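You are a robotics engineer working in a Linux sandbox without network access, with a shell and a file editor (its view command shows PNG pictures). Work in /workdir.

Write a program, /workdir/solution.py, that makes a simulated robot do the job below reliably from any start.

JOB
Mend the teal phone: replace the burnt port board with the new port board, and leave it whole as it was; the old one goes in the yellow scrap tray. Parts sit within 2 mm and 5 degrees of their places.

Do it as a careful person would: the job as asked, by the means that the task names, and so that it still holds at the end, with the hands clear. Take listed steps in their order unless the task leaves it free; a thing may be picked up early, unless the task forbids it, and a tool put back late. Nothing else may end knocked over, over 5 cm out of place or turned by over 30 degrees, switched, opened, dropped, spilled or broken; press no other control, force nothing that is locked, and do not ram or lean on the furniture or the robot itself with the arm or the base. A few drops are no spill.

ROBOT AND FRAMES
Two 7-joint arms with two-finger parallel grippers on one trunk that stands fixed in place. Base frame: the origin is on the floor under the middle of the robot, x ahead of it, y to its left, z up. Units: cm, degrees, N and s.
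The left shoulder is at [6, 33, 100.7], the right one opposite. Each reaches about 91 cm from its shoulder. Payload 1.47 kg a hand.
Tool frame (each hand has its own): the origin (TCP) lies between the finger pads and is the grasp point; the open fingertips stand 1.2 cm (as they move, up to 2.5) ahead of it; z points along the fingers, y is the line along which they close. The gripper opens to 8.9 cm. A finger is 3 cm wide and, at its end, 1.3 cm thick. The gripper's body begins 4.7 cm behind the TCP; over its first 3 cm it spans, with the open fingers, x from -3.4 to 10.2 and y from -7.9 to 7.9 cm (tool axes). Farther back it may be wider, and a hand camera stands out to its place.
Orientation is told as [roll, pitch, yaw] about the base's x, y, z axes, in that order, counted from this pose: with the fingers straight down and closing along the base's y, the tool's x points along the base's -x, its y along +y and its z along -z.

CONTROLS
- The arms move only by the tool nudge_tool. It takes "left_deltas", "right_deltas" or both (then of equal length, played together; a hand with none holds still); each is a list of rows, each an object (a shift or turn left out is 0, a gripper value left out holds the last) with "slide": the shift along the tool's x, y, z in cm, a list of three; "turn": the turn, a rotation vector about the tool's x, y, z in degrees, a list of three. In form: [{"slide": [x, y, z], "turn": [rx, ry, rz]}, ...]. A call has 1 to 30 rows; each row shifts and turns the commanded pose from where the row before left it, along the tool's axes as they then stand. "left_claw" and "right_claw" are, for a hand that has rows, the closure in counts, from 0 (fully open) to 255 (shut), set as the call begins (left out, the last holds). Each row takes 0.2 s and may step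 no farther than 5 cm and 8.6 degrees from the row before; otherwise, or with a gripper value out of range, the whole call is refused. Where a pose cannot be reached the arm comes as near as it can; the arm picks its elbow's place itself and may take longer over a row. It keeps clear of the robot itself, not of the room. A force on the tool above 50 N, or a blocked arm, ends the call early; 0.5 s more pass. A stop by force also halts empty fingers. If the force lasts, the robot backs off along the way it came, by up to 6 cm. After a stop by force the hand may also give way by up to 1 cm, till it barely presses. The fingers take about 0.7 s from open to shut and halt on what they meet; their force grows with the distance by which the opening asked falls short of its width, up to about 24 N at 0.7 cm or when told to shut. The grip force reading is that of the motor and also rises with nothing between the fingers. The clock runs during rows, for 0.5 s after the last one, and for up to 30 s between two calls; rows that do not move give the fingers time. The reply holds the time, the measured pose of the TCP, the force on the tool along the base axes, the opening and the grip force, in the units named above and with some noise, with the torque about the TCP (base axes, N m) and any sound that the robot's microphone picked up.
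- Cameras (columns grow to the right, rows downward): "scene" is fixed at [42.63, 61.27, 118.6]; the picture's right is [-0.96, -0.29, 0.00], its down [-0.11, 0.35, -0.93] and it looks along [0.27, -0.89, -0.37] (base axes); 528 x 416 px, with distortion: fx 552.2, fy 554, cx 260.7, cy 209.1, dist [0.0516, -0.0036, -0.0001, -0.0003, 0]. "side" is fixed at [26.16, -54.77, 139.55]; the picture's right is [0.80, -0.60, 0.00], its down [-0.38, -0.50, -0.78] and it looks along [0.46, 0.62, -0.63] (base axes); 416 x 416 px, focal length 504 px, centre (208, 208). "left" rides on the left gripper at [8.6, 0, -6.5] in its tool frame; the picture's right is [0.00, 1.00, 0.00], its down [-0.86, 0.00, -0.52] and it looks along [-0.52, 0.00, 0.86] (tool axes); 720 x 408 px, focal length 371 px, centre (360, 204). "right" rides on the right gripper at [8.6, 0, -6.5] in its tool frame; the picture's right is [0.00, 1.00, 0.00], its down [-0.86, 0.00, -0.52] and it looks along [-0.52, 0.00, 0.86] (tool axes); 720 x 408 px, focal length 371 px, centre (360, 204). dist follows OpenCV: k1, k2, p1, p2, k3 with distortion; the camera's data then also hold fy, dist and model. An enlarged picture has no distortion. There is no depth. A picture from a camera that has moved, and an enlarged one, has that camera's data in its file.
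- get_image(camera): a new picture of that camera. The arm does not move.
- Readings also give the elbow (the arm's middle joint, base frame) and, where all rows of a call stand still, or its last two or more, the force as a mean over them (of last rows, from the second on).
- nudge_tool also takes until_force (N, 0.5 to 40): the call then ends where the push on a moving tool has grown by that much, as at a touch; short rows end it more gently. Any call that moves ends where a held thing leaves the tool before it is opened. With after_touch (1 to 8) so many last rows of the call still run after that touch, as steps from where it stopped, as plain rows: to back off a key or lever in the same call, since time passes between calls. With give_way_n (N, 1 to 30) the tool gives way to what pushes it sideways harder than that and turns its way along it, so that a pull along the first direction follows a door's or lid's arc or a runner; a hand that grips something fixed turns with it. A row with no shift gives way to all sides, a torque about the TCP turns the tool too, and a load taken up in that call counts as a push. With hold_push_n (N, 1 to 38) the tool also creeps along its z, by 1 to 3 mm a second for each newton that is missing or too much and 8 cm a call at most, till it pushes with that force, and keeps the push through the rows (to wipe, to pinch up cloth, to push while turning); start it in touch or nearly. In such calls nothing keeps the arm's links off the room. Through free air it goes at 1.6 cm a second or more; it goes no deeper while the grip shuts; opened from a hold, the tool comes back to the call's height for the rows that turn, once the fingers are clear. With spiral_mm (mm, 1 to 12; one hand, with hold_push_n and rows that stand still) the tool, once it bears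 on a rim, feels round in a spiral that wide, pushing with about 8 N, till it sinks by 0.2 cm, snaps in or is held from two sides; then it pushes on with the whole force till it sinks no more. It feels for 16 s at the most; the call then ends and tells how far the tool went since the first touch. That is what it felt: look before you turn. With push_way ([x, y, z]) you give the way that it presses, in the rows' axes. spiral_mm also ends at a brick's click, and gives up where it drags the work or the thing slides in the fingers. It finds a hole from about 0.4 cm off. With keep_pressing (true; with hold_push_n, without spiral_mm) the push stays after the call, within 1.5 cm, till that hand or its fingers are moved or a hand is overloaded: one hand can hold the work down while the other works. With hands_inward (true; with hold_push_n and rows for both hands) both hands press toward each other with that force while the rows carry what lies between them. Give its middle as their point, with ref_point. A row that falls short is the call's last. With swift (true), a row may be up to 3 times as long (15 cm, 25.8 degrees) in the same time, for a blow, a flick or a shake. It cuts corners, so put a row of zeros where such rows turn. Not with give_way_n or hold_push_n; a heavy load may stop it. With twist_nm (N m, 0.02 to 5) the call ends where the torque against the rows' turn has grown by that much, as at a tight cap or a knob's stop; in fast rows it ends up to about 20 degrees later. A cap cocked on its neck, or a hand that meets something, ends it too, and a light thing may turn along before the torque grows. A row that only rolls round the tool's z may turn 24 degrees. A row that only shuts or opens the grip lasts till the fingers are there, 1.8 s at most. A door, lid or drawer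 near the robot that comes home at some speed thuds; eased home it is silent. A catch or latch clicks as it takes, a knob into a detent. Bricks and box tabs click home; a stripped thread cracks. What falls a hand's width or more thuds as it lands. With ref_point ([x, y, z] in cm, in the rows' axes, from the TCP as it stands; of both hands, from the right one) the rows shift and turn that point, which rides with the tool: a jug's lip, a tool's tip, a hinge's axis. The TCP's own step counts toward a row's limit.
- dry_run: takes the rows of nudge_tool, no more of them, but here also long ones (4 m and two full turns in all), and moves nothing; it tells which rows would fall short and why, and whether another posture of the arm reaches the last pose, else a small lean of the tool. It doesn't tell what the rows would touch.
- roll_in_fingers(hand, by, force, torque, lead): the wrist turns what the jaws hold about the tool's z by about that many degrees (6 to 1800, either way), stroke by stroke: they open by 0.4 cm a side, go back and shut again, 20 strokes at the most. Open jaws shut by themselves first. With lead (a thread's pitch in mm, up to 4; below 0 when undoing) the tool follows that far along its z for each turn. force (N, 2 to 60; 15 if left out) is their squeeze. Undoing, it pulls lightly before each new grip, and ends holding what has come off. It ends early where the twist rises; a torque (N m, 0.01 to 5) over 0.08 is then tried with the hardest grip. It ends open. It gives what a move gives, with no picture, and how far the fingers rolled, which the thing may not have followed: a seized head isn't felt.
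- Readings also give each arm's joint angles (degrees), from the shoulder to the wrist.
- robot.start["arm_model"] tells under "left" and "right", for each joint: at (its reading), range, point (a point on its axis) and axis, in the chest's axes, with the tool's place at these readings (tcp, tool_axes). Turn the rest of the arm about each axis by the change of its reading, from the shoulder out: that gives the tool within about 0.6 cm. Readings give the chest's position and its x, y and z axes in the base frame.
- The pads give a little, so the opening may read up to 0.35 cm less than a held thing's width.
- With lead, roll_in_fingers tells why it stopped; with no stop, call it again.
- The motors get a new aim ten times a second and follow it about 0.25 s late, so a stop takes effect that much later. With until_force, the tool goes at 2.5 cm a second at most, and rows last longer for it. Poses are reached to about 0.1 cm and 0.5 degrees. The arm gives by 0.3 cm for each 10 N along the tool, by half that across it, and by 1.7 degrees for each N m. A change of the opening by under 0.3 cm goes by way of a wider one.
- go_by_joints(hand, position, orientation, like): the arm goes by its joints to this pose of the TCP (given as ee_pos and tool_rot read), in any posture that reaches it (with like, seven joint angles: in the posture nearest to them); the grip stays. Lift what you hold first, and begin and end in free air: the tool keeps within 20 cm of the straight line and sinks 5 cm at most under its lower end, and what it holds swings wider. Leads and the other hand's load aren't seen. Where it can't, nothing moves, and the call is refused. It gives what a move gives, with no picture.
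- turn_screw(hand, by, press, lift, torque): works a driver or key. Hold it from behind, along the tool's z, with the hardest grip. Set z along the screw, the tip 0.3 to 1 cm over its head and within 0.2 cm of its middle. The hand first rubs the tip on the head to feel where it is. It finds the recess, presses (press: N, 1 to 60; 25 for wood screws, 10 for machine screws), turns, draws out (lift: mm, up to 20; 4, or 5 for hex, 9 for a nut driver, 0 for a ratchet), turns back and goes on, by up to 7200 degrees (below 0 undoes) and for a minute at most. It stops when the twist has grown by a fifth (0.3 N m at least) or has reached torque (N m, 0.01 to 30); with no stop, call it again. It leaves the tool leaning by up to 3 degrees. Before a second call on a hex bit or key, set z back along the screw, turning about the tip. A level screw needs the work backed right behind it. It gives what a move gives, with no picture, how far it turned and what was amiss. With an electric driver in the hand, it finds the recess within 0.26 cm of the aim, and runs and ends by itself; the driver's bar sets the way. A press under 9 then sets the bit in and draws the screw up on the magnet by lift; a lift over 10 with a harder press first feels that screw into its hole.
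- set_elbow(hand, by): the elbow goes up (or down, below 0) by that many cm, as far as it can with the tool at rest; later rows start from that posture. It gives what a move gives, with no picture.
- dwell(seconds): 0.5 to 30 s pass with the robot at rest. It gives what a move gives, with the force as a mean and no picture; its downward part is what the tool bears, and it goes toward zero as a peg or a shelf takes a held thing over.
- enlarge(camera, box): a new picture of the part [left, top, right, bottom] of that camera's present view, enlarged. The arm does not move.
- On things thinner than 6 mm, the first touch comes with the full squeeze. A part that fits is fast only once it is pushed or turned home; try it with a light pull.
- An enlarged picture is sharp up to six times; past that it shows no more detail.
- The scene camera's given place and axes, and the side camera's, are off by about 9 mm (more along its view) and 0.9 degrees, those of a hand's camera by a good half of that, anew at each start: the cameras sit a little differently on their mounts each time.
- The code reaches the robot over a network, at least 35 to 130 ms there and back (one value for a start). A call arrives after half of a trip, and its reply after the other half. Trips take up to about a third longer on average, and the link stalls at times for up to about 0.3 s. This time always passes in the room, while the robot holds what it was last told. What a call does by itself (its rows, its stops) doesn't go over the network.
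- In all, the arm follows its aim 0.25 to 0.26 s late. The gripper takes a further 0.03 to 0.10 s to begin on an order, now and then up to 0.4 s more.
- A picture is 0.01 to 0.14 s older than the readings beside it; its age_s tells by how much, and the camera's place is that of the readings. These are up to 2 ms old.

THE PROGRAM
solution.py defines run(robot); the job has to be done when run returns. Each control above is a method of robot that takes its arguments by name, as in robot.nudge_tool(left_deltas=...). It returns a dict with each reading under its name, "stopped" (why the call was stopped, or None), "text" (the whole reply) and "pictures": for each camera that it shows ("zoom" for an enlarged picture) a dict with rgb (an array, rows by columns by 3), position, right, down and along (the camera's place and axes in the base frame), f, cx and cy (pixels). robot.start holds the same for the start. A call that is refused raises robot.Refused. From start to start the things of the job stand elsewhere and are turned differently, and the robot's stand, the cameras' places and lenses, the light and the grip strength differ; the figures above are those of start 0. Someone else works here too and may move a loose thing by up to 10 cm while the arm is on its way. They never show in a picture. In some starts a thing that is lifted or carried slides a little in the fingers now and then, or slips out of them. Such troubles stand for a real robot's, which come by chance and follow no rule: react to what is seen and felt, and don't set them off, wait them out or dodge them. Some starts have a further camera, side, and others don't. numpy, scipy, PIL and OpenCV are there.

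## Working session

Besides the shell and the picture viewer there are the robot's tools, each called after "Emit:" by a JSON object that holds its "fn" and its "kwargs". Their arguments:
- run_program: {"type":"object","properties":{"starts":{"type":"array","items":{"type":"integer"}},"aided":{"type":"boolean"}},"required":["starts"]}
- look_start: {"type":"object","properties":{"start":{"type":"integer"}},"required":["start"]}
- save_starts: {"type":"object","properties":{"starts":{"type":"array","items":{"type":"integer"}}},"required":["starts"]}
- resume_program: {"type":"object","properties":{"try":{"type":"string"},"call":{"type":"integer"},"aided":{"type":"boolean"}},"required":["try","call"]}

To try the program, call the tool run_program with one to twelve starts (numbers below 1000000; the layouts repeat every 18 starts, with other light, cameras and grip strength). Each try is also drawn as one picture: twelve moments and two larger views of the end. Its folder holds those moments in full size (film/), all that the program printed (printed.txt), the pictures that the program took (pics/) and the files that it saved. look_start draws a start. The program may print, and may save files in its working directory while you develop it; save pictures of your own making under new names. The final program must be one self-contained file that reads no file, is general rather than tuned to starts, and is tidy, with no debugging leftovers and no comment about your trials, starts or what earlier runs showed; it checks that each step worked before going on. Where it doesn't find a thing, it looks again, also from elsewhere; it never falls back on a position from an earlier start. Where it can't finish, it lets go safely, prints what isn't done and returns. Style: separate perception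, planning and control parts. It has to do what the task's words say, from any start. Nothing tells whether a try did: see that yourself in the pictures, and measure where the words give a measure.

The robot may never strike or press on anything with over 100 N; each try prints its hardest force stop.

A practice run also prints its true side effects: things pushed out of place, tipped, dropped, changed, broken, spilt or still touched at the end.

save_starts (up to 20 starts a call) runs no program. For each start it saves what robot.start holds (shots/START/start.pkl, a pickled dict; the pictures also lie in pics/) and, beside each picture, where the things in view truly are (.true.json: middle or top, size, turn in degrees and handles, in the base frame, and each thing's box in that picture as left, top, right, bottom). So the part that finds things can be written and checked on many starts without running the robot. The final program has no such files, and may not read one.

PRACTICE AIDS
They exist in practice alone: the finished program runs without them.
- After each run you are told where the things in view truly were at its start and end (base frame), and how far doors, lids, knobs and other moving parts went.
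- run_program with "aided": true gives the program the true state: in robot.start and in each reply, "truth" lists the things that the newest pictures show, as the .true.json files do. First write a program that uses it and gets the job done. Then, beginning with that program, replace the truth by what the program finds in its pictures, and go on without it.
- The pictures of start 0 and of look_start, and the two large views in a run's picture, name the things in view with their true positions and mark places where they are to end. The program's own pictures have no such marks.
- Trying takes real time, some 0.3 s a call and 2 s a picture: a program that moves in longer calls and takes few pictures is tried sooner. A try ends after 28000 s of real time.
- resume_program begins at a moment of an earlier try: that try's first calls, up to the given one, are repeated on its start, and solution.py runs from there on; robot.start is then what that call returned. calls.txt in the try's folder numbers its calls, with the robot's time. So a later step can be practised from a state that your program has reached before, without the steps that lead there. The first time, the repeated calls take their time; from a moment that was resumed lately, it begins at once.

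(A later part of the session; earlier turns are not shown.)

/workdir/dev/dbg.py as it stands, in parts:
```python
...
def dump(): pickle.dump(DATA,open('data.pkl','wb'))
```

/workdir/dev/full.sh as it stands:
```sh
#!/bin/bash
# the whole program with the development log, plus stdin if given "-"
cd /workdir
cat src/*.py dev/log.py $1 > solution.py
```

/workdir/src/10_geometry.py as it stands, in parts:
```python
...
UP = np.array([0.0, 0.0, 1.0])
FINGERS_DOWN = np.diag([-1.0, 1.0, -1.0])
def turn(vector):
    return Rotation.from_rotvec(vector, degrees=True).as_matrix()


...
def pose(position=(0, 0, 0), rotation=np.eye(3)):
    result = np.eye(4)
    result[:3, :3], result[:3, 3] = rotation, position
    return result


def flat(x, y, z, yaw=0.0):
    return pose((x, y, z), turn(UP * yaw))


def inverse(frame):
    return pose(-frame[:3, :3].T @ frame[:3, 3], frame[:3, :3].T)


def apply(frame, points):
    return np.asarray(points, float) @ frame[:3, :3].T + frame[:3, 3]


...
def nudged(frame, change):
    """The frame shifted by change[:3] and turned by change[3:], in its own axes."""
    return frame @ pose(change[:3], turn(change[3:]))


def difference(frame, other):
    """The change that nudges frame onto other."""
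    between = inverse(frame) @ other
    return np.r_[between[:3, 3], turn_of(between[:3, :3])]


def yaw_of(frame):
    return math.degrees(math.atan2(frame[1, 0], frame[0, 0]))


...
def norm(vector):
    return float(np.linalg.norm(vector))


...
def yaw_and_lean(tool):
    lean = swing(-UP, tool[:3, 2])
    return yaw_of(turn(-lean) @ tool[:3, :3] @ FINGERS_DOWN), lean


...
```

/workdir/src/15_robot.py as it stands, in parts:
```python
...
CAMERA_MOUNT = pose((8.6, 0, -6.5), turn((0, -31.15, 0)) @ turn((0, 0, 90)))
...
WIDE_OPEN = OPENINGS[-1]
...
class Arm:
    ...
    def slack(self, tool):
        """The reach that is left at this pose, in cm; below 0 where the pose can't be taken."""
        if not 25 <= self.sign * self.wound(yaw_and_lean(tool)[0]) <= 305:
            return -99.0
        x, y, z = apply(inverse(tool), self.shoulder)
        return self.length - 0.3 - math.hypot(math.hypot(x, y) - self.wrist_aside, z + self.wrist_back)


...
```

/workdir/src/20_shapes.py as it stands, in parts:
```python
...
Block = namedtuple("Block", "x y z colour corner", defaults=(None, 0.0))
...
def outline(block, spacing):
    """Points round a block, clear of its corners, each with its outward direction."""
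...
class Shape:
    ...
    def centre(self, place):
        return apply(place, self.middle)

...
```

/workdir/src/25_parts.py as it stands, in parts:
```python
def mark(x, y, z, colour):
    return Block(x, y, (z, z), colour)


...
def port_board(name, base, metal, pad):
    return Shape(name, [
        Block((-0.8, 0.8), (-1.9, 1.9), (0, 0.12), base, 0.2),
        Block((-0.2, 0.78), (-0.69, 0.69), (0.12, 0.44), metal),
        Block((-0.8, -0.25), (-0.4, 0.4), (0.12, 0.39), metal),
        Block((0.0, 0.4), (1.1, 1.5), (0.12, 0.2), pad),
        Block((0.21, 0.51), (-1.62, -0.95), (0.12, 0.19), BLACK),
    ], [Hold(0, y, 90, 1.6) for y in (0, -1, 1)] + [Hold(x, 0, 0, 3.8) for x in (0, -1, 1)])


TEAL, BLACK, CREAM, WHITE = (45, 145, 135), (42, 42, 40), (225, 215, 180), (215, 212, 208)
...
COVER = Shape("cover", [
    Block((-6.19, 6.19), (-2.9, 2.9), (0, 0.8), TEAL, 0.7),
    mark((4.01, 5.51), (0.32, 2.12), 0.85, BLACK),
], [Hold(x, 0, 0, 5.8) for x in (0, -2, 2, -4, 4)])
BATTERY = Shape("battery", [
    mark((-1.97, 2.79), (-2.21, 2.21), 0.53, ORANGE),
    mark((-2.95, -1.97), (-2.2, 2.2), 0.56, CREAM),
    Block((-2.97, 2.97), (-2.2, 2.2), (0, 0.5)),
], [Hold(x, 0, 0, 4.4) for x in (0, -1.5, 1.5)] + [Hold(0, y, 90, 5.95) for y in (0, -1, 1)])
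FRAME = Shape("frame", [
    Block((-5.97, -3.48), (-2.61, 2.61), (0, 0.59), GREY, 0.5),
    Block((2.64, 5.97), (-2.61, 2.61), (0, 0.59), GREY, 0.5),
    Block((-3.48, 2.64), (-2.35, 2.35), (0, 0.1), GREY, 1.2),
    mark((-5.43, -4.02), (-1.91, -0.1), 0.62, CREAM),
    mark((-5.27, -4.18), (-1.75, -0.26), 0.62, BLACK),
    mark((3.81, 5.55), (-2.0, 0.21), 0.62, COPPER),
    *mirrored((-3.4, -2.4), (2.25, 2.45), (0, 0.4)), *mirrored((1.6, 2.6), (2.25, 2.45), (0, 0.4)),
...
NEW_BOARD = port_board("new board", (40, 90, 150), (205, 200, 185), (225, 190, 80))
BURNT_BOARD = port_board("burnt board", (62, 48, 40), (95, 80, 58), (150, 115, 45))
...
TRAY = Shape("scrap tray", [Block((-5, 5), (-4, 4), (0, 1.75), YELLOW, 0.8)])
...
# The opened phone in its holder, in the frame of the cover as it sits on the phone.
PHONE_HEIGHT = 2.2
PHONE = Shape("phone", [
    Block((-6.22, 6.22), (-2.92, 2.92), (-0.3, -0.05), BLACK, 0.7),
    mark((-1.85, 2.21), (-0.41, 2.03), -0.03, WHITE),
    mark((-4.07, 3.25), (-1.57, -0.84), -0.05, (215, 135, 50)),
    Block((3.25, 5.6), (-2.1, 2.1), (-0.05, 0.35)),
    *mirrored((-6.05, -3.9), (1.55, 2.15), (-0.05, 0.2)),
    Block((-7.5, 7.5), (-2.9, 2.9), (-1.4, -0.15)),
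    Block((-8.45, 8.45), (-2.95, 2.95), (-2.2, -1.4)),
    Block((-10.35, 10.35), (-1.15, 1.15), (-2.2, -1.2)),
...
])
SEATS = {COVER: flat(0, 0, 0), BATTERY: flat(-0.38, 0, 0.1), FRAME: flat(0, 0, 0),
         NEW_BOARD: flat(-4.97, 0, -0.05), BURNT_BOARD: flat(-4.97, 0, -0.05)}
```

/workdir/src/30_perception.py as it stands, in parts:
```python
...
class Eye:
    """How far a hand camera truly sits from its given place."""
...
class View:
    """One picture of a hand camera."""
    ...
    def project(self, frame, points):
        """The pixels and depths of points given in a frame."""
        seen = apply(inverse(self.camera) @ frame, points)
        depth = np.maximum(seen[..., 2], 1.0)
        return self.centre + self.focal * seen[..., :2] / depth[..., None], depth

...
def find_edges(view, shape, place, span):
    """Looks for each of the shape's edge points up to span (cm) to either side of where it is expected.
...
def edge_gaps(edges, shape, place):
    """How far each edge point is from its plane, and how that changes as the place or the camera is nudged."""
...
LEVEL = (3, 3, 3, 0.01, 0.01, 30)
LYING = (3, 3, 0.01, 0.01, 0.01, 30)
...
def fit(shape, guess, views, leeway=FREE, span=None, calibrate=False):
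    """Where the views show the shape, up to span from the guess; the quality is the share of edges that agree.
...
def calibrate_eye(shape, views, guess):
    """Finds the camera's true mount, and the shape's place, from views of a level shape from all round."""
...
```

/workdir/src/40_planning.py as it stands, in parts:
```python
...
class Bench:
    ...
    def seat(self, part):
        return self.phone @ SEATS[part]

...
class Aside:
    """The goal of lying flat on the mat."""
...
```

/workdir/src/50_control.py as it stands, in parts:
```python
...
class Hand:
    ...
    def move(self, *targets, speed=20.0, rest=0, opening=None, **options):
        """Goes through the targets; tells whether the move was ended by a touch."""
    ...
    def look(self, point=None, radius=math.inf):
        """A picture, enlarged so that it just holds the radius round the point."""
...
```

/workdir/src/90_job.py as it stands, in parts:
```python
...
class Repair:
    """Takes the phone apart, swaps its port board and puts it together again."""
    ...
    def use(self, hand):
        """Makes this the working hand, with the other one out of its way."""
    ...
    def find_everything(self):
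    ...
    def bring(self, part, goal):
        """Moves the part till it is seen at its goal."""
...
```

View /workdir/runs/024_start12/film.png

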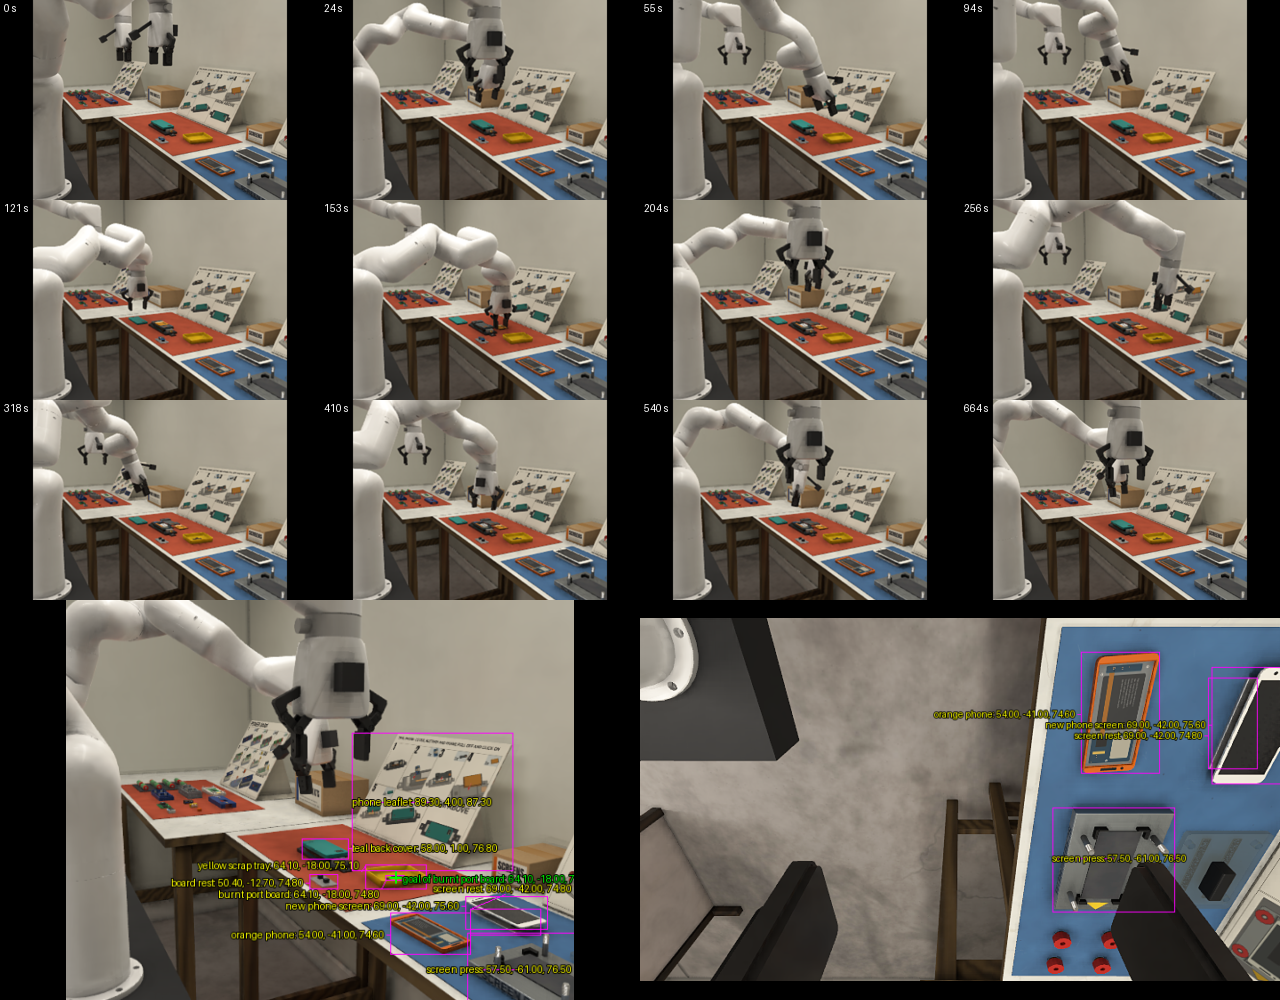

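```bash
cd /workdir/runs/024_start12; awk '$1>266 && $1<314' log.txt | cut -c1-200; grep -E "heard" log.txt | cut -c1-200; grep calibrate_eye log.txt | cut -c1-200
```

```text
 269.6 c174 p49     . r 24 [50.59, -12.74, 80.64] [-0.2, 0.2, -90.6] F [-0.4, 0.1, -0.3] w 2.63 0.1 
 271.8 c175 p49     . r 8 [50.53, -12.75, 78.47] [-0.2, 0.2, -90.7] F [0.2, 0.4, 0.2] w 2.63 0.0 
 272.9 c176 p49     . r 1 [50.46, -12.69, 78.47] [0.1, 0.0, -91.1] F [-0.4, 0.1, 0.3] w 2.63 0.0 
 273.7 c177 p49     . r 1 [50.39, -12.65, 78.46] [0.1, 0.0, -91.1] F [0.0, -0.6, -0.3] w 2.63 0.1 
 274.4 c178 p49     . r 1 [50.36, -12.78, 78.57] [0.1, 0.0, -91.1] F [-0.2, -0.9, 1.2] w 2.63 0.0 
 275.2 c179 p49     . r 1 [50.37, -12.67, 78.55] [0.1, 0.0, -91.1] F [0.3, 0.0, -0.6] w 2.63 0.1 
 276.0 c180 p49     . r 1 [50.37, -12.68, 78.54] [0.1, 0.0, -91.1] F [-0.7, -0.4, -0.1] w 2.63 0.0 
 277.0 c181 p49     . r 2 [50.39, -12.75, 77.99] [0.0, 0.0, -91.0] F [0.2, 0.5, 1.2] w 2.63 0.0 
 278.4 c182 p49     . r 3 [50.4, -12.76, 77.98] [0.0, 0.0, -91.1] F [0.5, -1.0, 0.0] w 1.6 8.0 
 279.8 c183 p49     . r 4 [50.5, -12.82, 79.91] [0.1, 0.0, -91.1] F [0.6, 0.3, -0.9] w 1.6 8.5 
 282.6 c184 p49     . r 11 [57.97, 5.78, 79.64] [0.1, -0.2, -179.7] F [-0.3, 1.0, 0.4] w 1.6 8.0 
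 283.6 c185 p49     . r 2 [58.01, 5.78, 79.33] [0.0, -0.1, -179.6] F [-0.4, 0.4, 0.7] w 1.6 9.0 
 283.6 c186 p50 measure_in_hand q0.62 [-0.05 -0.2  -0.02 -1.3   0.15 -0.15] q0.62 [-0.05 -0.18  0.   -0.04  0.   -0.11] (0.1s)
 284.8 c187 p50     . r 2 [58.13, 5.77, 79.14] [0.0, -0.2, -179.6] F [-0.7, -0.4, -0.2] w 1.6 8.6 
 285.6 c188 p50     . r 1 [58.16, 5.82, 79.12] [0.0, -0.2, 179.9] F [0.1, 0.5, -0.2] w 1.6 8.4 
 286.4 c189 p50     . r 1 [58.15, 5.84, 79.27] [0.0, -0.1, 179.9] F [0.4, -0.2, 0.1] w 1.6 7.9 
 287.1 c190 p50     . r 1 [58.16, 5.84, 79.16] [0.3, 0.3, -179.5] F [0.0, -1.0, 0.1] w 1.6 8.6 
 287.9 c191 p50     . r 1 [58.16, 5.92, 79.15] [0.0, -0.2, 179.9] F [-0.9, -0.5, 0.5] w 1.6 8.4 
 288.7 c192 p50     . r 1 [58.16, 5.92, 79.17] [0.0, -0.1, 180.0] F [-0.2, -0.2, -0.4] w 1.6 8.7 
 289.5 c193 p50     . r 1 [58.04, 5.86, 79.26] [-0.2, 0.6, 180.0] F [-0.6, -1.1, -0.3] w 1.6 8.4 
 290.3 c194 p50     . r 1 [58.15, 5.81, 79.16] [0.0, -0.2, -179.5] F [-0.4, 0.1, 0.3] w 1.6 9.1 
 292.0 c195 p50     . r 6 [58.2, 5.92, 79.04] [0.0, -0.1, 180.0] F [-0.5, -0.2, -0.5] w 1.6 9.1 stopped in row 5 (right hand): the force on the tool changed
 293.4 c196 p50     . r 3 [58.21, 5.92, 79.04] [0.0, -0.1, 180.0] F [0.2, 0.1, 0.1] w 2.62 0.0 
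 294.6 c197 p50     . r 3 [58.15, 5.88, 82.08] [0.0, -0.1, 180.0] F [0.6, 0.6, -0.9] w 2.62 0.1 
 296.4 c198 p50     . r 6 [57.32, 5.51, 86.21] [0.0, -7.9, -150.2] F [0.3, 0.0, -0.1] w 8.88 0.0 
 299.0 c200 p51     . r 9 [52.43, 5.94, 84.58] [-0.2, 22.2, 179.7] F [-0.2, -0.3, 0.6] w 8.88 0.1 
 301.5 c202 p52     . r 9 [57.32, 6.28, 86.3] [-0.1, -7.8, 149.9] F [-0.8, -0.6, -0.1] w 8.88 0.0 
 301.5 c203 p53 identify new board q0.65 [58.21  5.94 76.45] y-90.7 t0.0 eye [-0.499, 0.463, 0.758, -0.107, 0.047, -0.189] TRUE [58.2, 5.9, 76.7] y-90 t3 (0.1s)
 301.5 c203 p53 plan_transfer new board InSeat right cost 9 tool [58.24  5.93 79.18] -> [58.02  5.91 76.29] y-90.0 t0.0 (0.6s)
 304.3 c204 p53     . r 7 [58.35, 6.05, 81.04] [0.1, 7.1, 179.2] F [0.3, -1.0, 0.2] w 2.56 0.0 
 305.9 c205 p53     . r 5 [58.35, 6.04, 79.77] [0.1, 7.0, 179.1] F [-0.5, 0.8, 0.8] w 2.56 0.1 
 306.7 c206 p53     . r 1 [58.18, 5.98, 79.8] [0.1, 7.0, 179.1] F [1.0, -0.8, 0.9] w 2.56 0.0 
 307.5 c207 p53     . r 1 [58.17, 5.89, 79.62] [-0.2, 7.2, 179.5] F [0.3, -0.2, 0.3] w 2.56 0.1 
 308.3 c208 p53     . r 1 [58.29, 5.91, 79.72] [-0.2, 7.2, 179.5] F [0.2, 0.5, 1.0] w 2.56 0.0 
 309.1 c209 p53     . r 1 [58.27, 5.91, 79.7] [0.3, 7.0, 179.5] F [-0.3, -0.2, 0.6] w 2.56 0.1 
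 310.1 c210 p53     . r 2 [58.2, 5.99, 79.15] [0.3, 7.0, 179.5] F [-0.6, 0.7, -0.5] w 2.56 0.0 
 311.5 c211 p53     . r 3 [58.2, 5.97, 79.15] [0.3, 7.0, 179.0] F [0.0, 0.3, 0.8] w 1.61 8.3 
 312.8 c212 p53     . r 2 [58.25, 5.92, 80.18] [0.3, 7.0, 179.0] F [0.4, -0.6, 0.1] w 1.17 0.1 stopped in row 2 (right hand): the held thing left the tool;
 312.8 c212 p53 SETBACK in put the part slipped out of the fingers
 111.2 c64 p24     . r 3 [58.03, 0.99, 80.07] [-0.1, 0.1, -90.3] F [-0.3, -0.4, 0.5] w 5.82 19.5  heard: pop
 146.8 c90 p29     . r 3 [58.03, 1.31, 78.86] [0.1, 0.0, -90.1] F [-0.7, -0.2, 0.2] w 4.41 15.5  heard: pop
 179.2 c113 p34     . r 2 [58.01, -3.27, 79.85] [0.0, 7.3, -90.1] F [-0.3, -0.1, 0.6] w 5.24 21.6  heard: pop
 573.8 c371 p110     . l 7 [57.99, -3.33, 78.82] [0.4, 0.1, -89.9] F [-1.6, 1.6, 0.9] w 5.24 21.2 stopped in row 7 (left hand): the force on the tool changed  heard: snap
 616.0 c400 p117     . l 7 [58.0, 1.38, 78.89] [0.0, -0.3, 89.7] F [0.7, 0.4, -0.1] w 4.42 19.1 stopped in row 7 (left hand): the force on the tool changed  heard: snap
 653.9 c427 p124     . l 9 [57.99, 0.92, 78.5] [0.0, -0.3, -89.7] F [-1.8, -1.8, 7.7] w 5.82 17.2  heard: snap
  23.6 c14 p6 calibrate_eye cover n6 q0.83 [58.02  0.94 76.34] y-90.0 t0.0 eye [0.013, -0.101, -0.253, -0.562, 0.136, -0.447] TRUE [58.0, 1.0, 76.8] y-90 t0 (0.9s)
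  87.1 c49 p22 calibrate_eye new board n6 q0.71 [ 50.42 -12.71  75.47] y-1.1 t0.0 eye [-0.499, 0.463, 0.758, -0.107, 0.047, -0.189] TRUE [50.4, -12.7, 75.6] y-1 t0 (2.4s)
```

```bash
cd /workdir/dev; cat > lay.py <<'E'
import json,glob
for n in range(18):
    tr={}
    for f in glob.glob(f'/workdir/shots/{n}/pics/*.true.json'):
        for t in json.load(open(f))['things']: tr[t['name']]=t
    print(n,*['%s %s %d'%(k[:4],tr[k]['centre'][:2],tr[k]['yaw']) if k in tr else '-' for k in ('teal back cover','new port board','yellow scrap tray')],tr['new port board']['centre'][2] if 'new port board' in tr else '')
E
python3 lay.py
```

```text
0 teal [63.0, -4.0] -90 new  [69.6, -25.6] 27 yell [72.3, 1.7] -1 75.6
1 teal [58.0, 6.0] -90 new  [53.3, -13.3] -11 yell [63.7, -7.1] 43 75.6
2 teal [53.0, 6.0] -90 new  [52.7, -10.6] 7 yell [65.5, -13.0] -90 75.6
3 teal [68.0, 6.0] -90 new  [63.6, -13.1] -7 yell [73.5, -8.8] -148 75.6
4 teal [68.0, 16.0] -90 new  [66.8, 0.6] -7 - 75.6
5 teal [68.0, 6.0] -90 new  [62.2, -13.7] 25 yell [72.7, -10.1] 97 75.6
6 teal [68.0, 1.0] -90 new  [61.0, -20.5] 23 yell [74.6, -12.2] -158 75.6
7 teal [58.0, -4.0] -90 new  [65.5, -31.4] -12 yell [65.2, -18.1] 34 75.6
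8 teal [58.0, 1.0] -90 new  [52.8, -11.1] 21 yell [70.5, -18.0] -90 75.6
9 teal [63.0, 1.0] -90 new  [70.3, -5.2] 23 yell [75.5, -18.0] -90 75.6
10 teal [68.0, 6.0] -90 new  [77.1, -13.0] -21 yell [74.4, 18.3] -52 75.6
11 teal [58.0, 11.0] -90 new  [64.6, -17.3] -9 - 75.6
12 teal [58.0, 1.0] -90 new  [50.4, -12.7] -1 yell [64.1, -18.0] -8 75.6
13 teal [68.0, 11.0] -90 new  [70.3, -13.1] -39 - 75.6
14 teal [58.0, -4.0] -90 new  [59.0, -26.9] -17 yell [67.8, -3.8] 142 75.6
15 teal [58.0, 11.0] -90 new  [55.6, -3.9] -27 yell [70.5, -8.0] -90 75.6
16 teal [63.0, 1.0] -90 new  [60.9, -20.8] 12 yell [75.5, -18.0] -90 75.6
17 teal [63.0, 11.0] -90 new  [60.8, -6.7] -32 - 75.6
```

```bash
cd /workdir; cat > /tmp/x.py <<'E'
import pickle
SET=[]
def aimed(point,distance,yaw,slant,up=22,side=0,sign=1):
    R=turn(UP*sign*yaw)@turn((0,up-slant,0))@FINGERS_DOWN
    sight=turn((0,-up,0))@turn((side,0,0))@UP
    return pose(point-R@(distance*sight+CAMERA_MOUNT[:3,3]),R)
def collect(s,tag,c,radius,specs):
    h=s.hand
    for sp in specs:
        t=aimed(c,*sp,sign=h.arm.sign)
        if h.arm.slack(t)<1 or t[2,3]<c[2]+3.2: continue
        try: h.move(t,rest=1,opening=WIDE_OPEN)
        except Setback: continue
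        h.look(c,radius);SET.append((tag,h.side,_S['pic'],h.pose))
    pickle.dump(SET,open('set.pkl','wb'))
ROUND=lambda d:[(d+(k%3)*2,y,sl) for k,y in enumerate(range(30,301,45)) for sl in ((3,38),(38,3))[k%2]]
def myrun(s):
    s.use(s.hands[0]);s.use_hand_for=lambda *a,**k:None
    s.find_everything();b=s.bench;c=b.phone[:3,3]+UP*.5
    collect(s,'wide',c,math.inf,[(d,y,sl,up,sd) for y,(d,sl,up,sd) in zip(range(30,301,18),itertools.cycle([(16,25,15,0),(28,10,40,20),(14,40,40,0),(24,0,12,-25),(20,30,38,0),(30,25,15,25),(16,5,20,0)]))])
    collect(s,'cover',c,7.5,ROUND(21))
    collect(s,'new',NEW_BOARD.centre(b.places[NEW_BOARD]),2.8,ROUND(16)+[(13,y,42,42) for y in (90,180,270)])
    collect(s,'tray',TRAY.centre(b.places[TRAY]),7.5,ROUND(21)[::2])
    s.bring(COVER,Aside(b,COVER));collect(s,'battery',c,6.5,ROUND(19))
    s.bring(BATTERY,Aside(b,BATTERY));collect(s,'frame',c,7.2,ROUND(20))
    s.bring(FRAME,Aside(b,FRAME));collect(s,'chassis',c,10.5,ROUND(23));collect(s,'burnt',BURNT_BOARD.centre(b.seat(BURNT_BOARD)),3,ROUND(16))
Repair.run=myrun
E
dev/full.sh /tmp/x.py
```

```text
(no output)
```

Emit:
{"fn": "run_program", "kwargs": {"starts": [38], "aided": true}}

```text
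start 38: the program ran to its end; ended at 458 s after 328 calls; force stops 0; side effects: none; picture: runs/025_start38/film.png
truly, at the start (base frame, cm): new port board middle [52.7, -10.6, 75.6], turned 7.0 degrees; teal back cover middle [53.0, 6.0, 76.8], turned -90.0 degrees; scrap top [65.5, -13.0, 74.6], turned -90.0 degrees; board rest middle [52.7, -10.6, 74.8], turned -83.0 degrees; orange phone middle [49.0, -36.0, 74.6], turned -86.0 degrees; yellow scrap tray middle [65.5, -13.0, 75.1], turned -90.0 degrees; new phone screen middle [64.0, -37.0, 75.6], turned 90.0 degrees; screen rest middle [64.0, -37.0, 74.8], turned -90.0 degrees
truly, at the end (base frame, cm): new port board middle [52.7, -10.6, 75.6], turned 7.0 degrees; grey speaker frame middle [62.0, 15.0, 74.5], turned -90.0 degrees; orange phone battery middle [62.0, 6.0, 74.5], turned -90.0 degrees; teal back cover middle [52.9, 25.5, 74.6], turned -90.0 degrees; burnt port board middle [53.0, 11.0, 76.6], turned -90.0 degrees; scrap top [65.5, -13.0, 74.6], turned -90.0 degrees; board rest middle [52.7, -10.6, 74.8], turned -83.0 degrees; yellow scrap tray middle [65.5, -13.0, 75.1], turned -90.0 degrees; orange phone middle [49.0, -36.0, 74.6], turned -86.0 degrees; phone leaflet middle [84.9, 6.0, 87.3], turned -90.0 degrees; screen press middle [52.5, -56.0, 76.5], turned -90.0 degrees; new phone screen middle [64.0, -37.0, 75.6], turned 90.0 degrees; screen rest middle [64.0, -37.0, 74.8], turned -90.0 degrees
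```

```bash
cd /workdir/dev; grep -v '    \. ' ../runs/025_start38/log.txt | grep -E "calib|ident" | cut -c1-190; ls ../runs/025_start38 ../runs/025_start38/pics | head -14; ls ../runs/025_start38/pics/*.png | wc -l
cat > geo.py <<'E'
import json,glob,sys,pickle,time
for f in sorted(glob.glob('/workdir/src/[1-4]*.py')): exec(open(f).read())
np.set_printoptions(suppress=True,precision=3,linewidth=170)
def loadpic(f):
    p=json.load(open(f[:-4]+'.json'));p={k:(np.array(v) if isinstance(v,list) else v) for k,v in p.items()}
    p['rgb']=cv2.imread(f)[:,:,::-1].copy();return p
def pics(run): return [None]+[f for f in sorted(glob.glob(f'/workdir/runs/{run}/pics/*.png')) if '/000_' not in f]
def draw(v,shape,place,span=.1):
    e=find_edges(v,shape,place,span);im=np.ascontiguousarray(v.rgb.astype('u1'))
    px=v.project(place,shape.points[e.index])[0];g=edge_gaps(e,shape,place)[0]
    for p,f,d in zip(px,e.found,g): cv2.circle(im,(int(p[0]*16),int(p[1]*16)),24,(0,255,0) if f and abs(d)<.03 else ((255,255,0) if f else (255,0,255)),-1,cv2.LINE_AA,4)
    return im
def save(ims,cols,name='a'):
    ims=list(ims)+[ims[0]*0]*(-len(ims)%cols)
    cv2.imwrite(f'/workdir/pics/{name}.png',np.vstack([np.hstack(ims[i:i+cols]) for i in range(0,len(ims),cols)])[:,:,::-1])
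def dims(shape,pairs,span=.12):
    "refit each block's faces; pairs = (view, place)"
    rows=[]
    for v,place in pairs:
        e=find_edges(v,shape,place,span);g,J=edge_gaps(e,shape,place)
        rows+=[(i,gg,j[:3],f) for i,gg,j,f in zip(e.index,g,J,e.found)]
    owner=np.concatenate([np.full(len(outline(B,min(.3,shape.radius/16))[0])*(1+(B.z[0]!=B.z[1])),b) for b,B in enumerate(shape.blocks)])
    for b,B in enumerate(shape.blocks):
        A=[];y=[];n=0
        for i,g,j,f in rows:
            if owner[i]!=b: continue
            n+=1
            if not f: continue
            a=np.zeros(6);o=shape.outward[i];ax=int(abs(o[1])>.5);a[2*ax+int(o[ax]>0)]=j[ax];a[4+int(shape.face[i]>0)]=j[2];A.append(a);y.append(-g)
        if not A: continue
        A=np.array(A);y=np.array(y);x=np.zeros(6)
        for s in (.1,.05,.03,.02,.02):
            w=s*s/(s*s+(A@x-y)**2)**2;x=np.linalg.solve(A.T*w@A+np.eye(6)/.05**2,A.T*w@y)
        print('  ',b,(np.array(B[:3]).ravel()+x).round(3),'d',x.round(2),'found %.2f in %.2f res %.3f'%(len(y)/n,(abs(A@x-y)<.03).sum()/n,np.median(abs(A@x-y))))
E
cat > t4.py <<'E'
from geo import *
from scipy.optimize import least_squares
P=pics('025_start38');SET=pickle.load(open('../runs/025_start38/set.pkl','rb'));eye=Eye()
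D={}
for tag,side,i,tool in SET: D.setdefault(tag,[]).append(View(loadpic(P[i]),eye,8.9))
print({k:len(v) for k,v in D.items()})
PH=flat(53,6,76.4,-90)
vs=D['wide']+D['cover']
f=calibrate_eye(COVER,vs,PH);print(eye.error,difference(PH,f.place),f.quality);PH=f.place
for tag in ('wide','cover'):
    e0=eye.error.copy();g=fit(COVER,PH,D[tag],LEVEL,.15,True);print(tag,eye.error,difference(PH,g.place),g.quality);eye.error=e0
E=[find_edges(v,COVER,PH,.1) for v in vs];e0=eye.error.copy()
def res(x):
    o=[]
    for e in E:
        c=apply(inverse(nudged(e.view.given,x[:6]))@nudged(PH,np.r_[x[6:9],0,0,x[9]]),COVER.points[e.index]*(1+x[12],1+x[13],1)+(COVER.face[e.index]>0)[:,None]*UP*x[14])
        r2=((c[:,:2]/c[:,2:])**2).sum(1);c[:,:2]*=(1+x[10]+x[11]*r2)[:,None]
        o.append((c*e.planes).sum(1)[e.found])
    return np.concatenate(o)
x0=np.r_[e0,np.zeros(9)];print(np.median(abs(res(x0))))
s=least_squares(res,x0,loss='cauchy',f_scale=.02);print(s.x[:10],'f,k1',s.x[10:12].round(4),'scale',s.x[12:],np.median(abs(s.fun)))
E
python3 t4.py
```

```text
  23.4 c14 p6 calibrate_eye cover n6 q0.83 [52.95  5.9  76.36] y-89.4 t0.0 eye [-0.579, 0.083, -0.492, -0.078, -0.327, -0.093] TRUE [53.0, 6.0, 76.8] y-90 t0 (0.9s)
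  37.4 c24 p11 identify scrap tray q0.35 [ 64.43 -14.18  74.93] y-172.1 t141.1 eye [-0.579, 0.083, -0.492, -0.078, -0.327, -0.093] TRUE [65.5, -13.0, 75.1] y-90 t0 (0.6s)
  51.8 c38 p18 identify scrap tray q0.94 [ 65.47 -13.08  74.24] y90.6 t0.0 eye [-0.579, 0.083, -0.492, -0.078, -0.327, -0.093] TRUE [65.5, -13.0, 75.1] y-90 t0 (0.1s)
  68.7 c44 p21 identify new board q0.10 [41.36  3.93 73.95] y-90.6 t18.4 eye [-0.579, 0.083, -0.492, -0.078, -0.327, -0.093] TRUE [52.7, -10.6, 75.6] y7 t0 (2.1s)
  78.0 c50 p24 identify new board q0.11 [41.2   0.88 74.15] y-96.8 t29.7 eye [-0.579, 0.083, -0.492, -0.078, -0.327, -0.093] TRUE [52.7, -10.6, 75.6] y7 t0 (2.5s)
  87.6 c56 p27 identify new board q0.76 [ 52.61 -10.71  75.39] y7.7 t0.0 eye [-0.579, 0.083, -0.492, -0.078, -0.327, -0.093] TRUE [52.7, -10.6, 75.6] y7 t0 (0.1s)
 239.3 c169 p73 identify cover q0.74 [52.83 25.37 74.24] y-89.4 t0.0 eye [-0.579, 0.083, -0.492, -0.078, -0.327, -0.093] TRUE [52.9, 25.5, 74.6] y-90 t0 (0.1s)
 309.9 c219 p92 identify battery q0.96 [61.92  5.86 74.2 ] y-89.2 t0.0 eye [-0.579, 0.083, -0.492, -0.078, -0.327, -0.093] TRUE [62.0, 6.0, 74.5] y-90 t0 (0.1s)
 381.0 c270 p111 identify frame q0.89 [61.95 14.84 74.24] y-89.2 t0.0 eye [-0.579, 0.083, -0.492, -0.078, -0.327, -0.093] TRUE [62.0, 15.0, 74.5] y-90 t0 (0.1s)
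../runs/025_start38:
calls.txt
film
film.png
log.txt
pics
printed.txt
set.pkl
solution.py

../runs/025_start38/pics:
000_left.json
000_left.png
000_right.json
143
{'wide': 15, 'cover': 14, 'new': 11, 'tray': 1, 'battery': 14, 'frame': 14, 'chassis': 14, 'burnt': 14}
[-0.48   0.03  -0.402 -0.114 -0.637  0.444] [ 0.089 -0.029 -0.091  0.001 -0.011 -0.022] 0.8795020927909275
wide [-0.474  0.019 -0.385 -0.122 -0.654  0.438] [ 0.009  0.    -0.012 -0.    -0.003  0.029] 0.7931285445534233
cover [-0.487  0.058 -0.425 -0.048 -0.672  0.747] [-0.001  0.002  0.003  0.002 -0.006 -0.328] 0.9377525601166762
0.015026953469370774
[-0.483  0.037 -0.372 -0.098 -0.625  0.43  -0.002 -0.001 -0.024  0.013] f,k1 [-0.001  0.001] scale [-0.003 -0.006  0.049] 0.012704370307787927
```

```bash
cd /workdir/dev; cat > t5.py <<'E'
from geo import *
P=pics('025_start38');SET=pickle.load(open('../runs/025_start38/set.pkl','rb'));eye=Eye()
D={}
for tag,side,i,tool in SET: D.setdefault(tag,[]).append(View(loadpic(P[i]),eye,8.9));D[tag][-1].read=tool
eye.error=np.array([-0.483,0.037,-0.372,-0.098,-0.625,0.43])
PH=fit(PHONE,flat(52.97,5.91,76.31,-90),D['chassis'],LEVEL,.2);print(PH.quality,PH.place[:3,3],yaw_of(PH.place));PH=PH.place
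for v in D['chassis']:
    f=fit(PHONE,PH,[v],LYING,.2);print(np.round(yaw_and_lean(v.tool)[0]),np.round(norm(yaw_and_lean(v.tool)[1])),difference(PH,f.place)[[0,1,5]],difference(v.read@CAMERA_MOUNT,v.given))
for tag,S,pl in (('chassis',PHONE,PH),('cover',COVER,PH),('battery',BATTERY,PH@SEATS[BATTERY]),('frame',FRAME,PH),('burnt',BURNT_BOARD,PH@SEATS[BURNT_BOARD]),('new',NEW_BOARD,flat(52.62,-10.7,75.35,7))):
    vs=D[tag];f=fit(S,pl,vs,LEVEL,.25);print(S.name,difference(pl,f.place),'q %.2f'%f.quality)
    dims(S,[(v,f.place if tag=='new' else pl) for v in vs])
E
python3 t5.py
```

```text
0.9467549612125409 [52.966  5.894 76.34 ] -90.00357588852738
30.0 19.0 [-0.012 -0.    -0.019] [-0.074 -0.103  0.006  0.079  0.005  0.055]
30.0 16.0 [ 0.026  0.016 -0.065] [-0.086 -0.077  0.009  0.092 -0.014  0.037]
75.0 16.0 [-0.016 -0.003  0.004] [-0.013 -0.097 -0.031  0.079 -0.012  0.099]
75.0 19.0 [ 0.012  0.028 -0.009] [-0.017 -0.124 -0.     0.071 -0.058  0.131]
120.0 19.0 [ 0.004 -0.     0.032] [ 0.025 -0.129  0.01   0.05   0.114  0.093]
120.0 16.0 [-0.021  0.025 -0.055] [ 0.051 -0.143  0.063  0.006 -0.031  0.163]
165.0 16.0 [-0.042 -0.018  0.004] [ 0.042 -0.055  0.018  0.02  -0.066  0.157]
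165.0 19.0 [-0.002 -0.007  0.027] [ 0.066 -0.069  0.011 -0.043  0.056  0.11 ]
-150.0 19.0 [0.012 0.004 0.004] [ 0.091 -0.011  0.055 -0.1    0.047  0.138]
-150.0 16.0 [-0.004 -0.042 -0.06 ] [ 0.049 -0.036  0.035 -0.124 -0.022  0.111]
-105.0 16.0 [ 0.034 -0.008 -0.052] [ 0.015 -0.024  0.092 -0.09  -0.053  0.042]
-105.0 19.0 [-0.003  0.01  -0.004] [ 0.01   0.003  0.048 -0.094 -0.02   0.154]
-60.0 19.0 [-0.013 -0.02  -0.008] [ 0.016  0.014  0.02  -0.004 -0.113  0.085]
-60.0 16.0 [0.043 0.002 0.069] [-0.041  0.002  0.084 -0.023 -0.137 -0.024]
phone [ 0.     0.    -0.    -0.001  0.001 -0.   ] q 0.95
   0 [-6.217  6.199 -2.9    2.906 -0.209 -0.056] d [ 0.   -0.02  0.02 -0.01  0.09 -0.01] found 0.99 in 0.79 res 0.013
   1 [-1.834  2.209 -0.424  2.022 -0.03  -0.002] d [ 0.02 -0.   -0.01 -0.01  0.    0.03] found 1.00 in 0.91 res 0.009
   2 [-4.027  3.25  -1.57  -0.829 -0.05  -0.011] d [0.04 0.   0.   0.01 0.   0.04] found 1.00 in 0.91 res 0.009
cover [-0.022  0.004 -0.038  0.002 -0.007 -0.025] q 0.94
   0 [-6.2    6.161 -2.883  2.892 -0.064  0.782] d [-0.01 -0.03  0.02 -0.01 -0.06 -0.02] found 1.00 in 0.86 res 0.009
   1 [3.981 5.469 0.318 2.1   0.85  0.862] d [-0.03 -0.04 -0.   -0.02  0.    0.01] found 1.00 in 0.96 res 0.007
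battery [-0.035  0.004  0.021  0.001 -0.002  0.003] q 0.91
   0 [-2.003  2.717 -2.194  2.204  0.53   0.568] d [-0.03 -0.07  0.02 -0.01  0.    0.04] found 1.00 in 0.86 res 0.007
   1 [-2.975 -2.004 -2.175  2.19   0.56   0.565] d [-0.02 -0.03  0.03 -0.01  0.    0.01] found 1.00 in 0.87 res 0.008
frame [-0.004  0.006 -0.    -0.001 -0.002 -0.006] q 0.85
   0 [-5.948 -3.481 -2.603  2.611 -0.054  0.583] d [ 0.02 -0.    0.01  0.   -0.05 -0.01] found 0.94 in 0.64 res 0.014
   1 [ 2.604  5.982 -2.594  2.615 -0.042  0.601] d [-0.04  0.01  0.02  0.01 -0.04  0.01] found 0.93 in 0.55 res 0.020
   2 [-3.48   2.64  -2.33   2.339  0.111  0.132] d [ 0.    0.    0.02 -0.01  0.11  0.03] found 1.00 in 1.00 res 0.005
   3 [-5.415 -4.017 -1.896 -0.097  0.62   0.636] d [0.01 0.   0.01 0.   0.   0.02] found 1.00 in 1.00 res 0.006
   4 [-5.253 -4.182 -1.73  -0.258  0.62   0.636] d [ 0.02 -0.    0.02  0.    0.    0.02] found 1.00 in 1.00 res 0.007
   5 [ 3.771  5.483 -1.996  0.212  0.62   0.641] d [-0.04 -0.07  0.    0.    0.    0.02] found 1.00 in 0.98 res 0.007
burnt board [-0.     0.016  0.06  -0.    -0.    -0.118] q 0.69
   0 [-0.783  0.791 -1.877  1.888  0.139  0.192] d [ 0.02 -0.01  0.02 -0.01  0.14  0.07] found 0.99 in 0.79 res 0.011
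   1 [-0.139  0.775 -0.665  0.682  0.179  0.477] d [ 0.06 -0.    0.02 -0.01  0.06  0.04] found 0.88 in 0.75 res 0.010
   2 [-0.797 -0.25  -0.389  0.41   0.141  0.443] d [0.   0.   0.01 0.01 0.02 0.05] found 0.56 in 0.34 res 0.016
   3 [0.008 0.385 1.117 1.492 0.229 0.269] d [ 0.01 -0.02  0.02 -0.01  0.11  0.07] found 1.00 in 0.97 res 0.006
   4 [ 0.195  0.502 -1.593 -0.894  0.217  0.233] d [-0.02 -0.01  0.03  0.06  0.1   0.04] found 0.99 in 0.95 res 0.008
new board [ 0.022 -0.036  0.045 -0.     0.001 -0.076] q 0.74
   0 [-0.796  0.795 -1.895  1.888  0.034  0.108] d [ 0.   -0.01  0.   -0.01  0.03 -0.01] found 0.86 in 0.81 res 0.012
   1 [-0.134  0.769 -0.674  0.669  0.114  0.436] d [ 0.07 -0.01  0.02 -0.02 -0.01 -0.  ] found 0.92 in 0.73 res 0.009
   2 [-0.743 -0.26  -0.37   0.366  0.154  0.446] d [ 0.06 -0.01  0.03 -0.03  0.03  0.06] found 1.00 in 0.77 res 0.010
   3 [0.007 0.386 1.105 1.483 0.168 0.218] d [ 0.01 -0.01  0.01 -0.02  0.05  0.02] found 1.00 in 0.95 res 0.010
   4 [ 0.203  0.501 -1.601 -0.904  0.134  0.176] d [-0.01 -0.01  0.02  0.05  0.01 -0.01] found 1.00 in 0.96 res 0.013
```

```bash
cd /workdir/dev; cat > t6.py <<'E'
from geo import *
from scipy.optimize import least_squares
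P=pics('025_start38');SET=pickle.load(open('../runs/025_start38/set.pkl','rb'));eye=Eye()
D={};A=[]
for tag,side,i,tool in SET: D.setdefault(tag,[]).append(View(loadpic(P[i]),eye,8.9));D[tag][-1].read=tool;A.append(D[tag][-1])
def res(x): return np.array([difference(nudged(pose(v.read[:3,3]+x[:3],turn(x[3:6])@v.read[:3,:3])@CAMERA_MOUNT,x[6:]),v.given) for v in A])
s=least_squares(lambda x:res(x).ravel(),np.zeros(12));print(s.x,res(s.x).std(0),abs(res(s.x)).max(0))
for mode in ('given','read'):
    if mode=='read':
        for v in A: v.given=v.read@CAMERA_MOUNT
    eye.error=np.array([-0.483,0.037,-0.372,-0.098,-0.625,0.43])
    f=fit(COVER,flat(52.97,5.91,76.31,-90),D['wide']+D['cover'],LEVEL,.3,True);print(mode,eye.error,f.place[:3,3],yaw_of(f.place),f.quality)
    PH=fit(PHONE,f.place,D['chassis'],LEVEL,.2);print(PH.quality,PH.place[:3,3],yaw_of(PH.place));PH=PH.place
    print(np.std([difference(PH,fit(PHONE,PH,[v],LYING,.2).place)[[0,1,5]] for v in D['chassis']],0))
E
python3 t6.py
```

```text
[-0.012 -0.085  0.    -0.082  0.054 -0.103 -0.012 -0.053  0.024  0.01   0.002  0.002] [0.022 0.021 0.023 0.033 0.041 0.033] [0.094 0.076 0.092 0.119 0.131 0.097]
given [-0.481  0.031 -0.402 -0.114 -0.636  0.446] [52.971  5.911 76.31 ] -90.0232576875891 0.8798507669372309
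0.9463965619465272 [52.966  5.896 76.339] -90.01671919513885
[0.022 0.017 0.029]
read [-0.467  0.024 -0.404 -0.032 -0.69   0.472] [52.993  6.018 76.342] -89.98544248625268 0.8603787115830267
0.9280950499501118 [52.989  6.    76.36 ] -89.95056469217495
[0.022 0.02  0.051]
```

```bash
cd /workdir; python3 - <<'E'
s=open('src/25_parts.py').read()
for a,b in [('''(0, 0.12), base, 0.2),
        Block((-0.2, 0.78), (-0.69, 0.69), (0.12, 0.44), metal),
        Block((-0.8, -0.25), (-0.4, 0.4), (0.12, 0.39), metal),
        Block((0.0, 0.4), (1.1, 1.5), (0.12, 0.2), pad),
        Block((0.21, 0.51), (-1.62, -0.95), (0.12, 0.19), BLACK),''','''(0, 0.11), base, 0.2),
        Block((-0.14, 0.78), (-0.68, 0.68), (0.11, 0.43), metal),
        Block((-0.77, -0.25), (-0.38, 0.38), (0.11, 0.42), metal),
        Block((0.01, 0.39), (1.11, 1.49), (0.11, 0.21), pad),
        Block((0.2, 0.5), (-1.6, -0.9), (0.11, 0.18), BLACK),'''),
('(-6.19, 6.19), (-2.9, 2.9), (0, 0.8), TEAL','(-6.19, 6.19), (-2.89, 2.89), (0, 0.8), TEAL'),
('mark((4.01, 5.51), (0.32, 2.12), 0.85','mark((4.0, 5.49), (0.32, 2.1), 0.87'),
('mark((-1.97, 2.79), (-2.21, 2.21), 0.53','mark((-1.97, 2.75), (-2.2, 2.2), 0.52'),
('mark((-2.95, -1.97), (-2.2, 2.2), 0.56','mark((-2.95, -1.97), (-2.19, 2.19), 0.52'),
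('(-2.97, 2.97), (-2.2, 2.2)','(-2.95, 2.95), (-2.2, 2.2)'),('5.95) for','5.9) for'),
('Block((2.64, 5.97)','Block((2.61, 5.97)'),('Block((-3.48, 2.64), (-2.35, 2.35), (0, 0.1)','Block((-3.48, 2.61), (-2.34, 2.34), (0.05, 0.13)'),
('(-5.43, -4.02), (-1.91, -0.1), 0.62','(-5.42, -4.02), (-1.9, -0.1), 0.635'),('(-5.27, -4.18), (-1.75, -0.26), 0.62','(-5.26, -4.18), (-1.73, -0.26), 0.635'),
('(3.81, 5.55), (-2.0, 0.21), 0.62','(3.77, 5.49), (-2.0, 0.21), 0.635'),
('PHONE_HEIGHT = 2.2','PHONE_HEIGHT = 2.15'),('(-6.22, 6.22), (-2.92, 2.92), (-0.3, -0.05)','(-6.21, 6.21), (-2.9, 2.9), (-0.22, -0.04)'),
('(-1.85, 2.21), (-0.41, 2.03), -0.03','(-1.83, 2.21), (-0.42, 2.02), 0'),('(-4.07, 3.25), (-1.57, -0.84), -0.05','(-4.03, 3.25), (-1.57, -0.83), 0'),
('(1.55, 2.15), (-0.05, 0.2)','(1.55, 2.15), (-0.05, 0.23)'),
('flat(-0.38, 0, 0.1)','flat(-0.41, 0, 0.15)'),('flat(-4.97, 0, -0.05)','flat(-4.97, 0, 0)'),('(-2.2, -1.4)','(-2.2, -1.35)')]:
    assert a in s,a
    s=s.replace(a,b)
open('src/25_parts.py','w').write(s)
E
cd dev; cat > t7.py <<'E'
from geo import *
P=pics('024_start12');Q=pics('025_start38')
save([loadpic(f)['rgb'] for f in (P[54],P[55],P[65],P[66],Q[7],Q[8])],2)
E
python3 t7.py
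```

```text
(no output)
```

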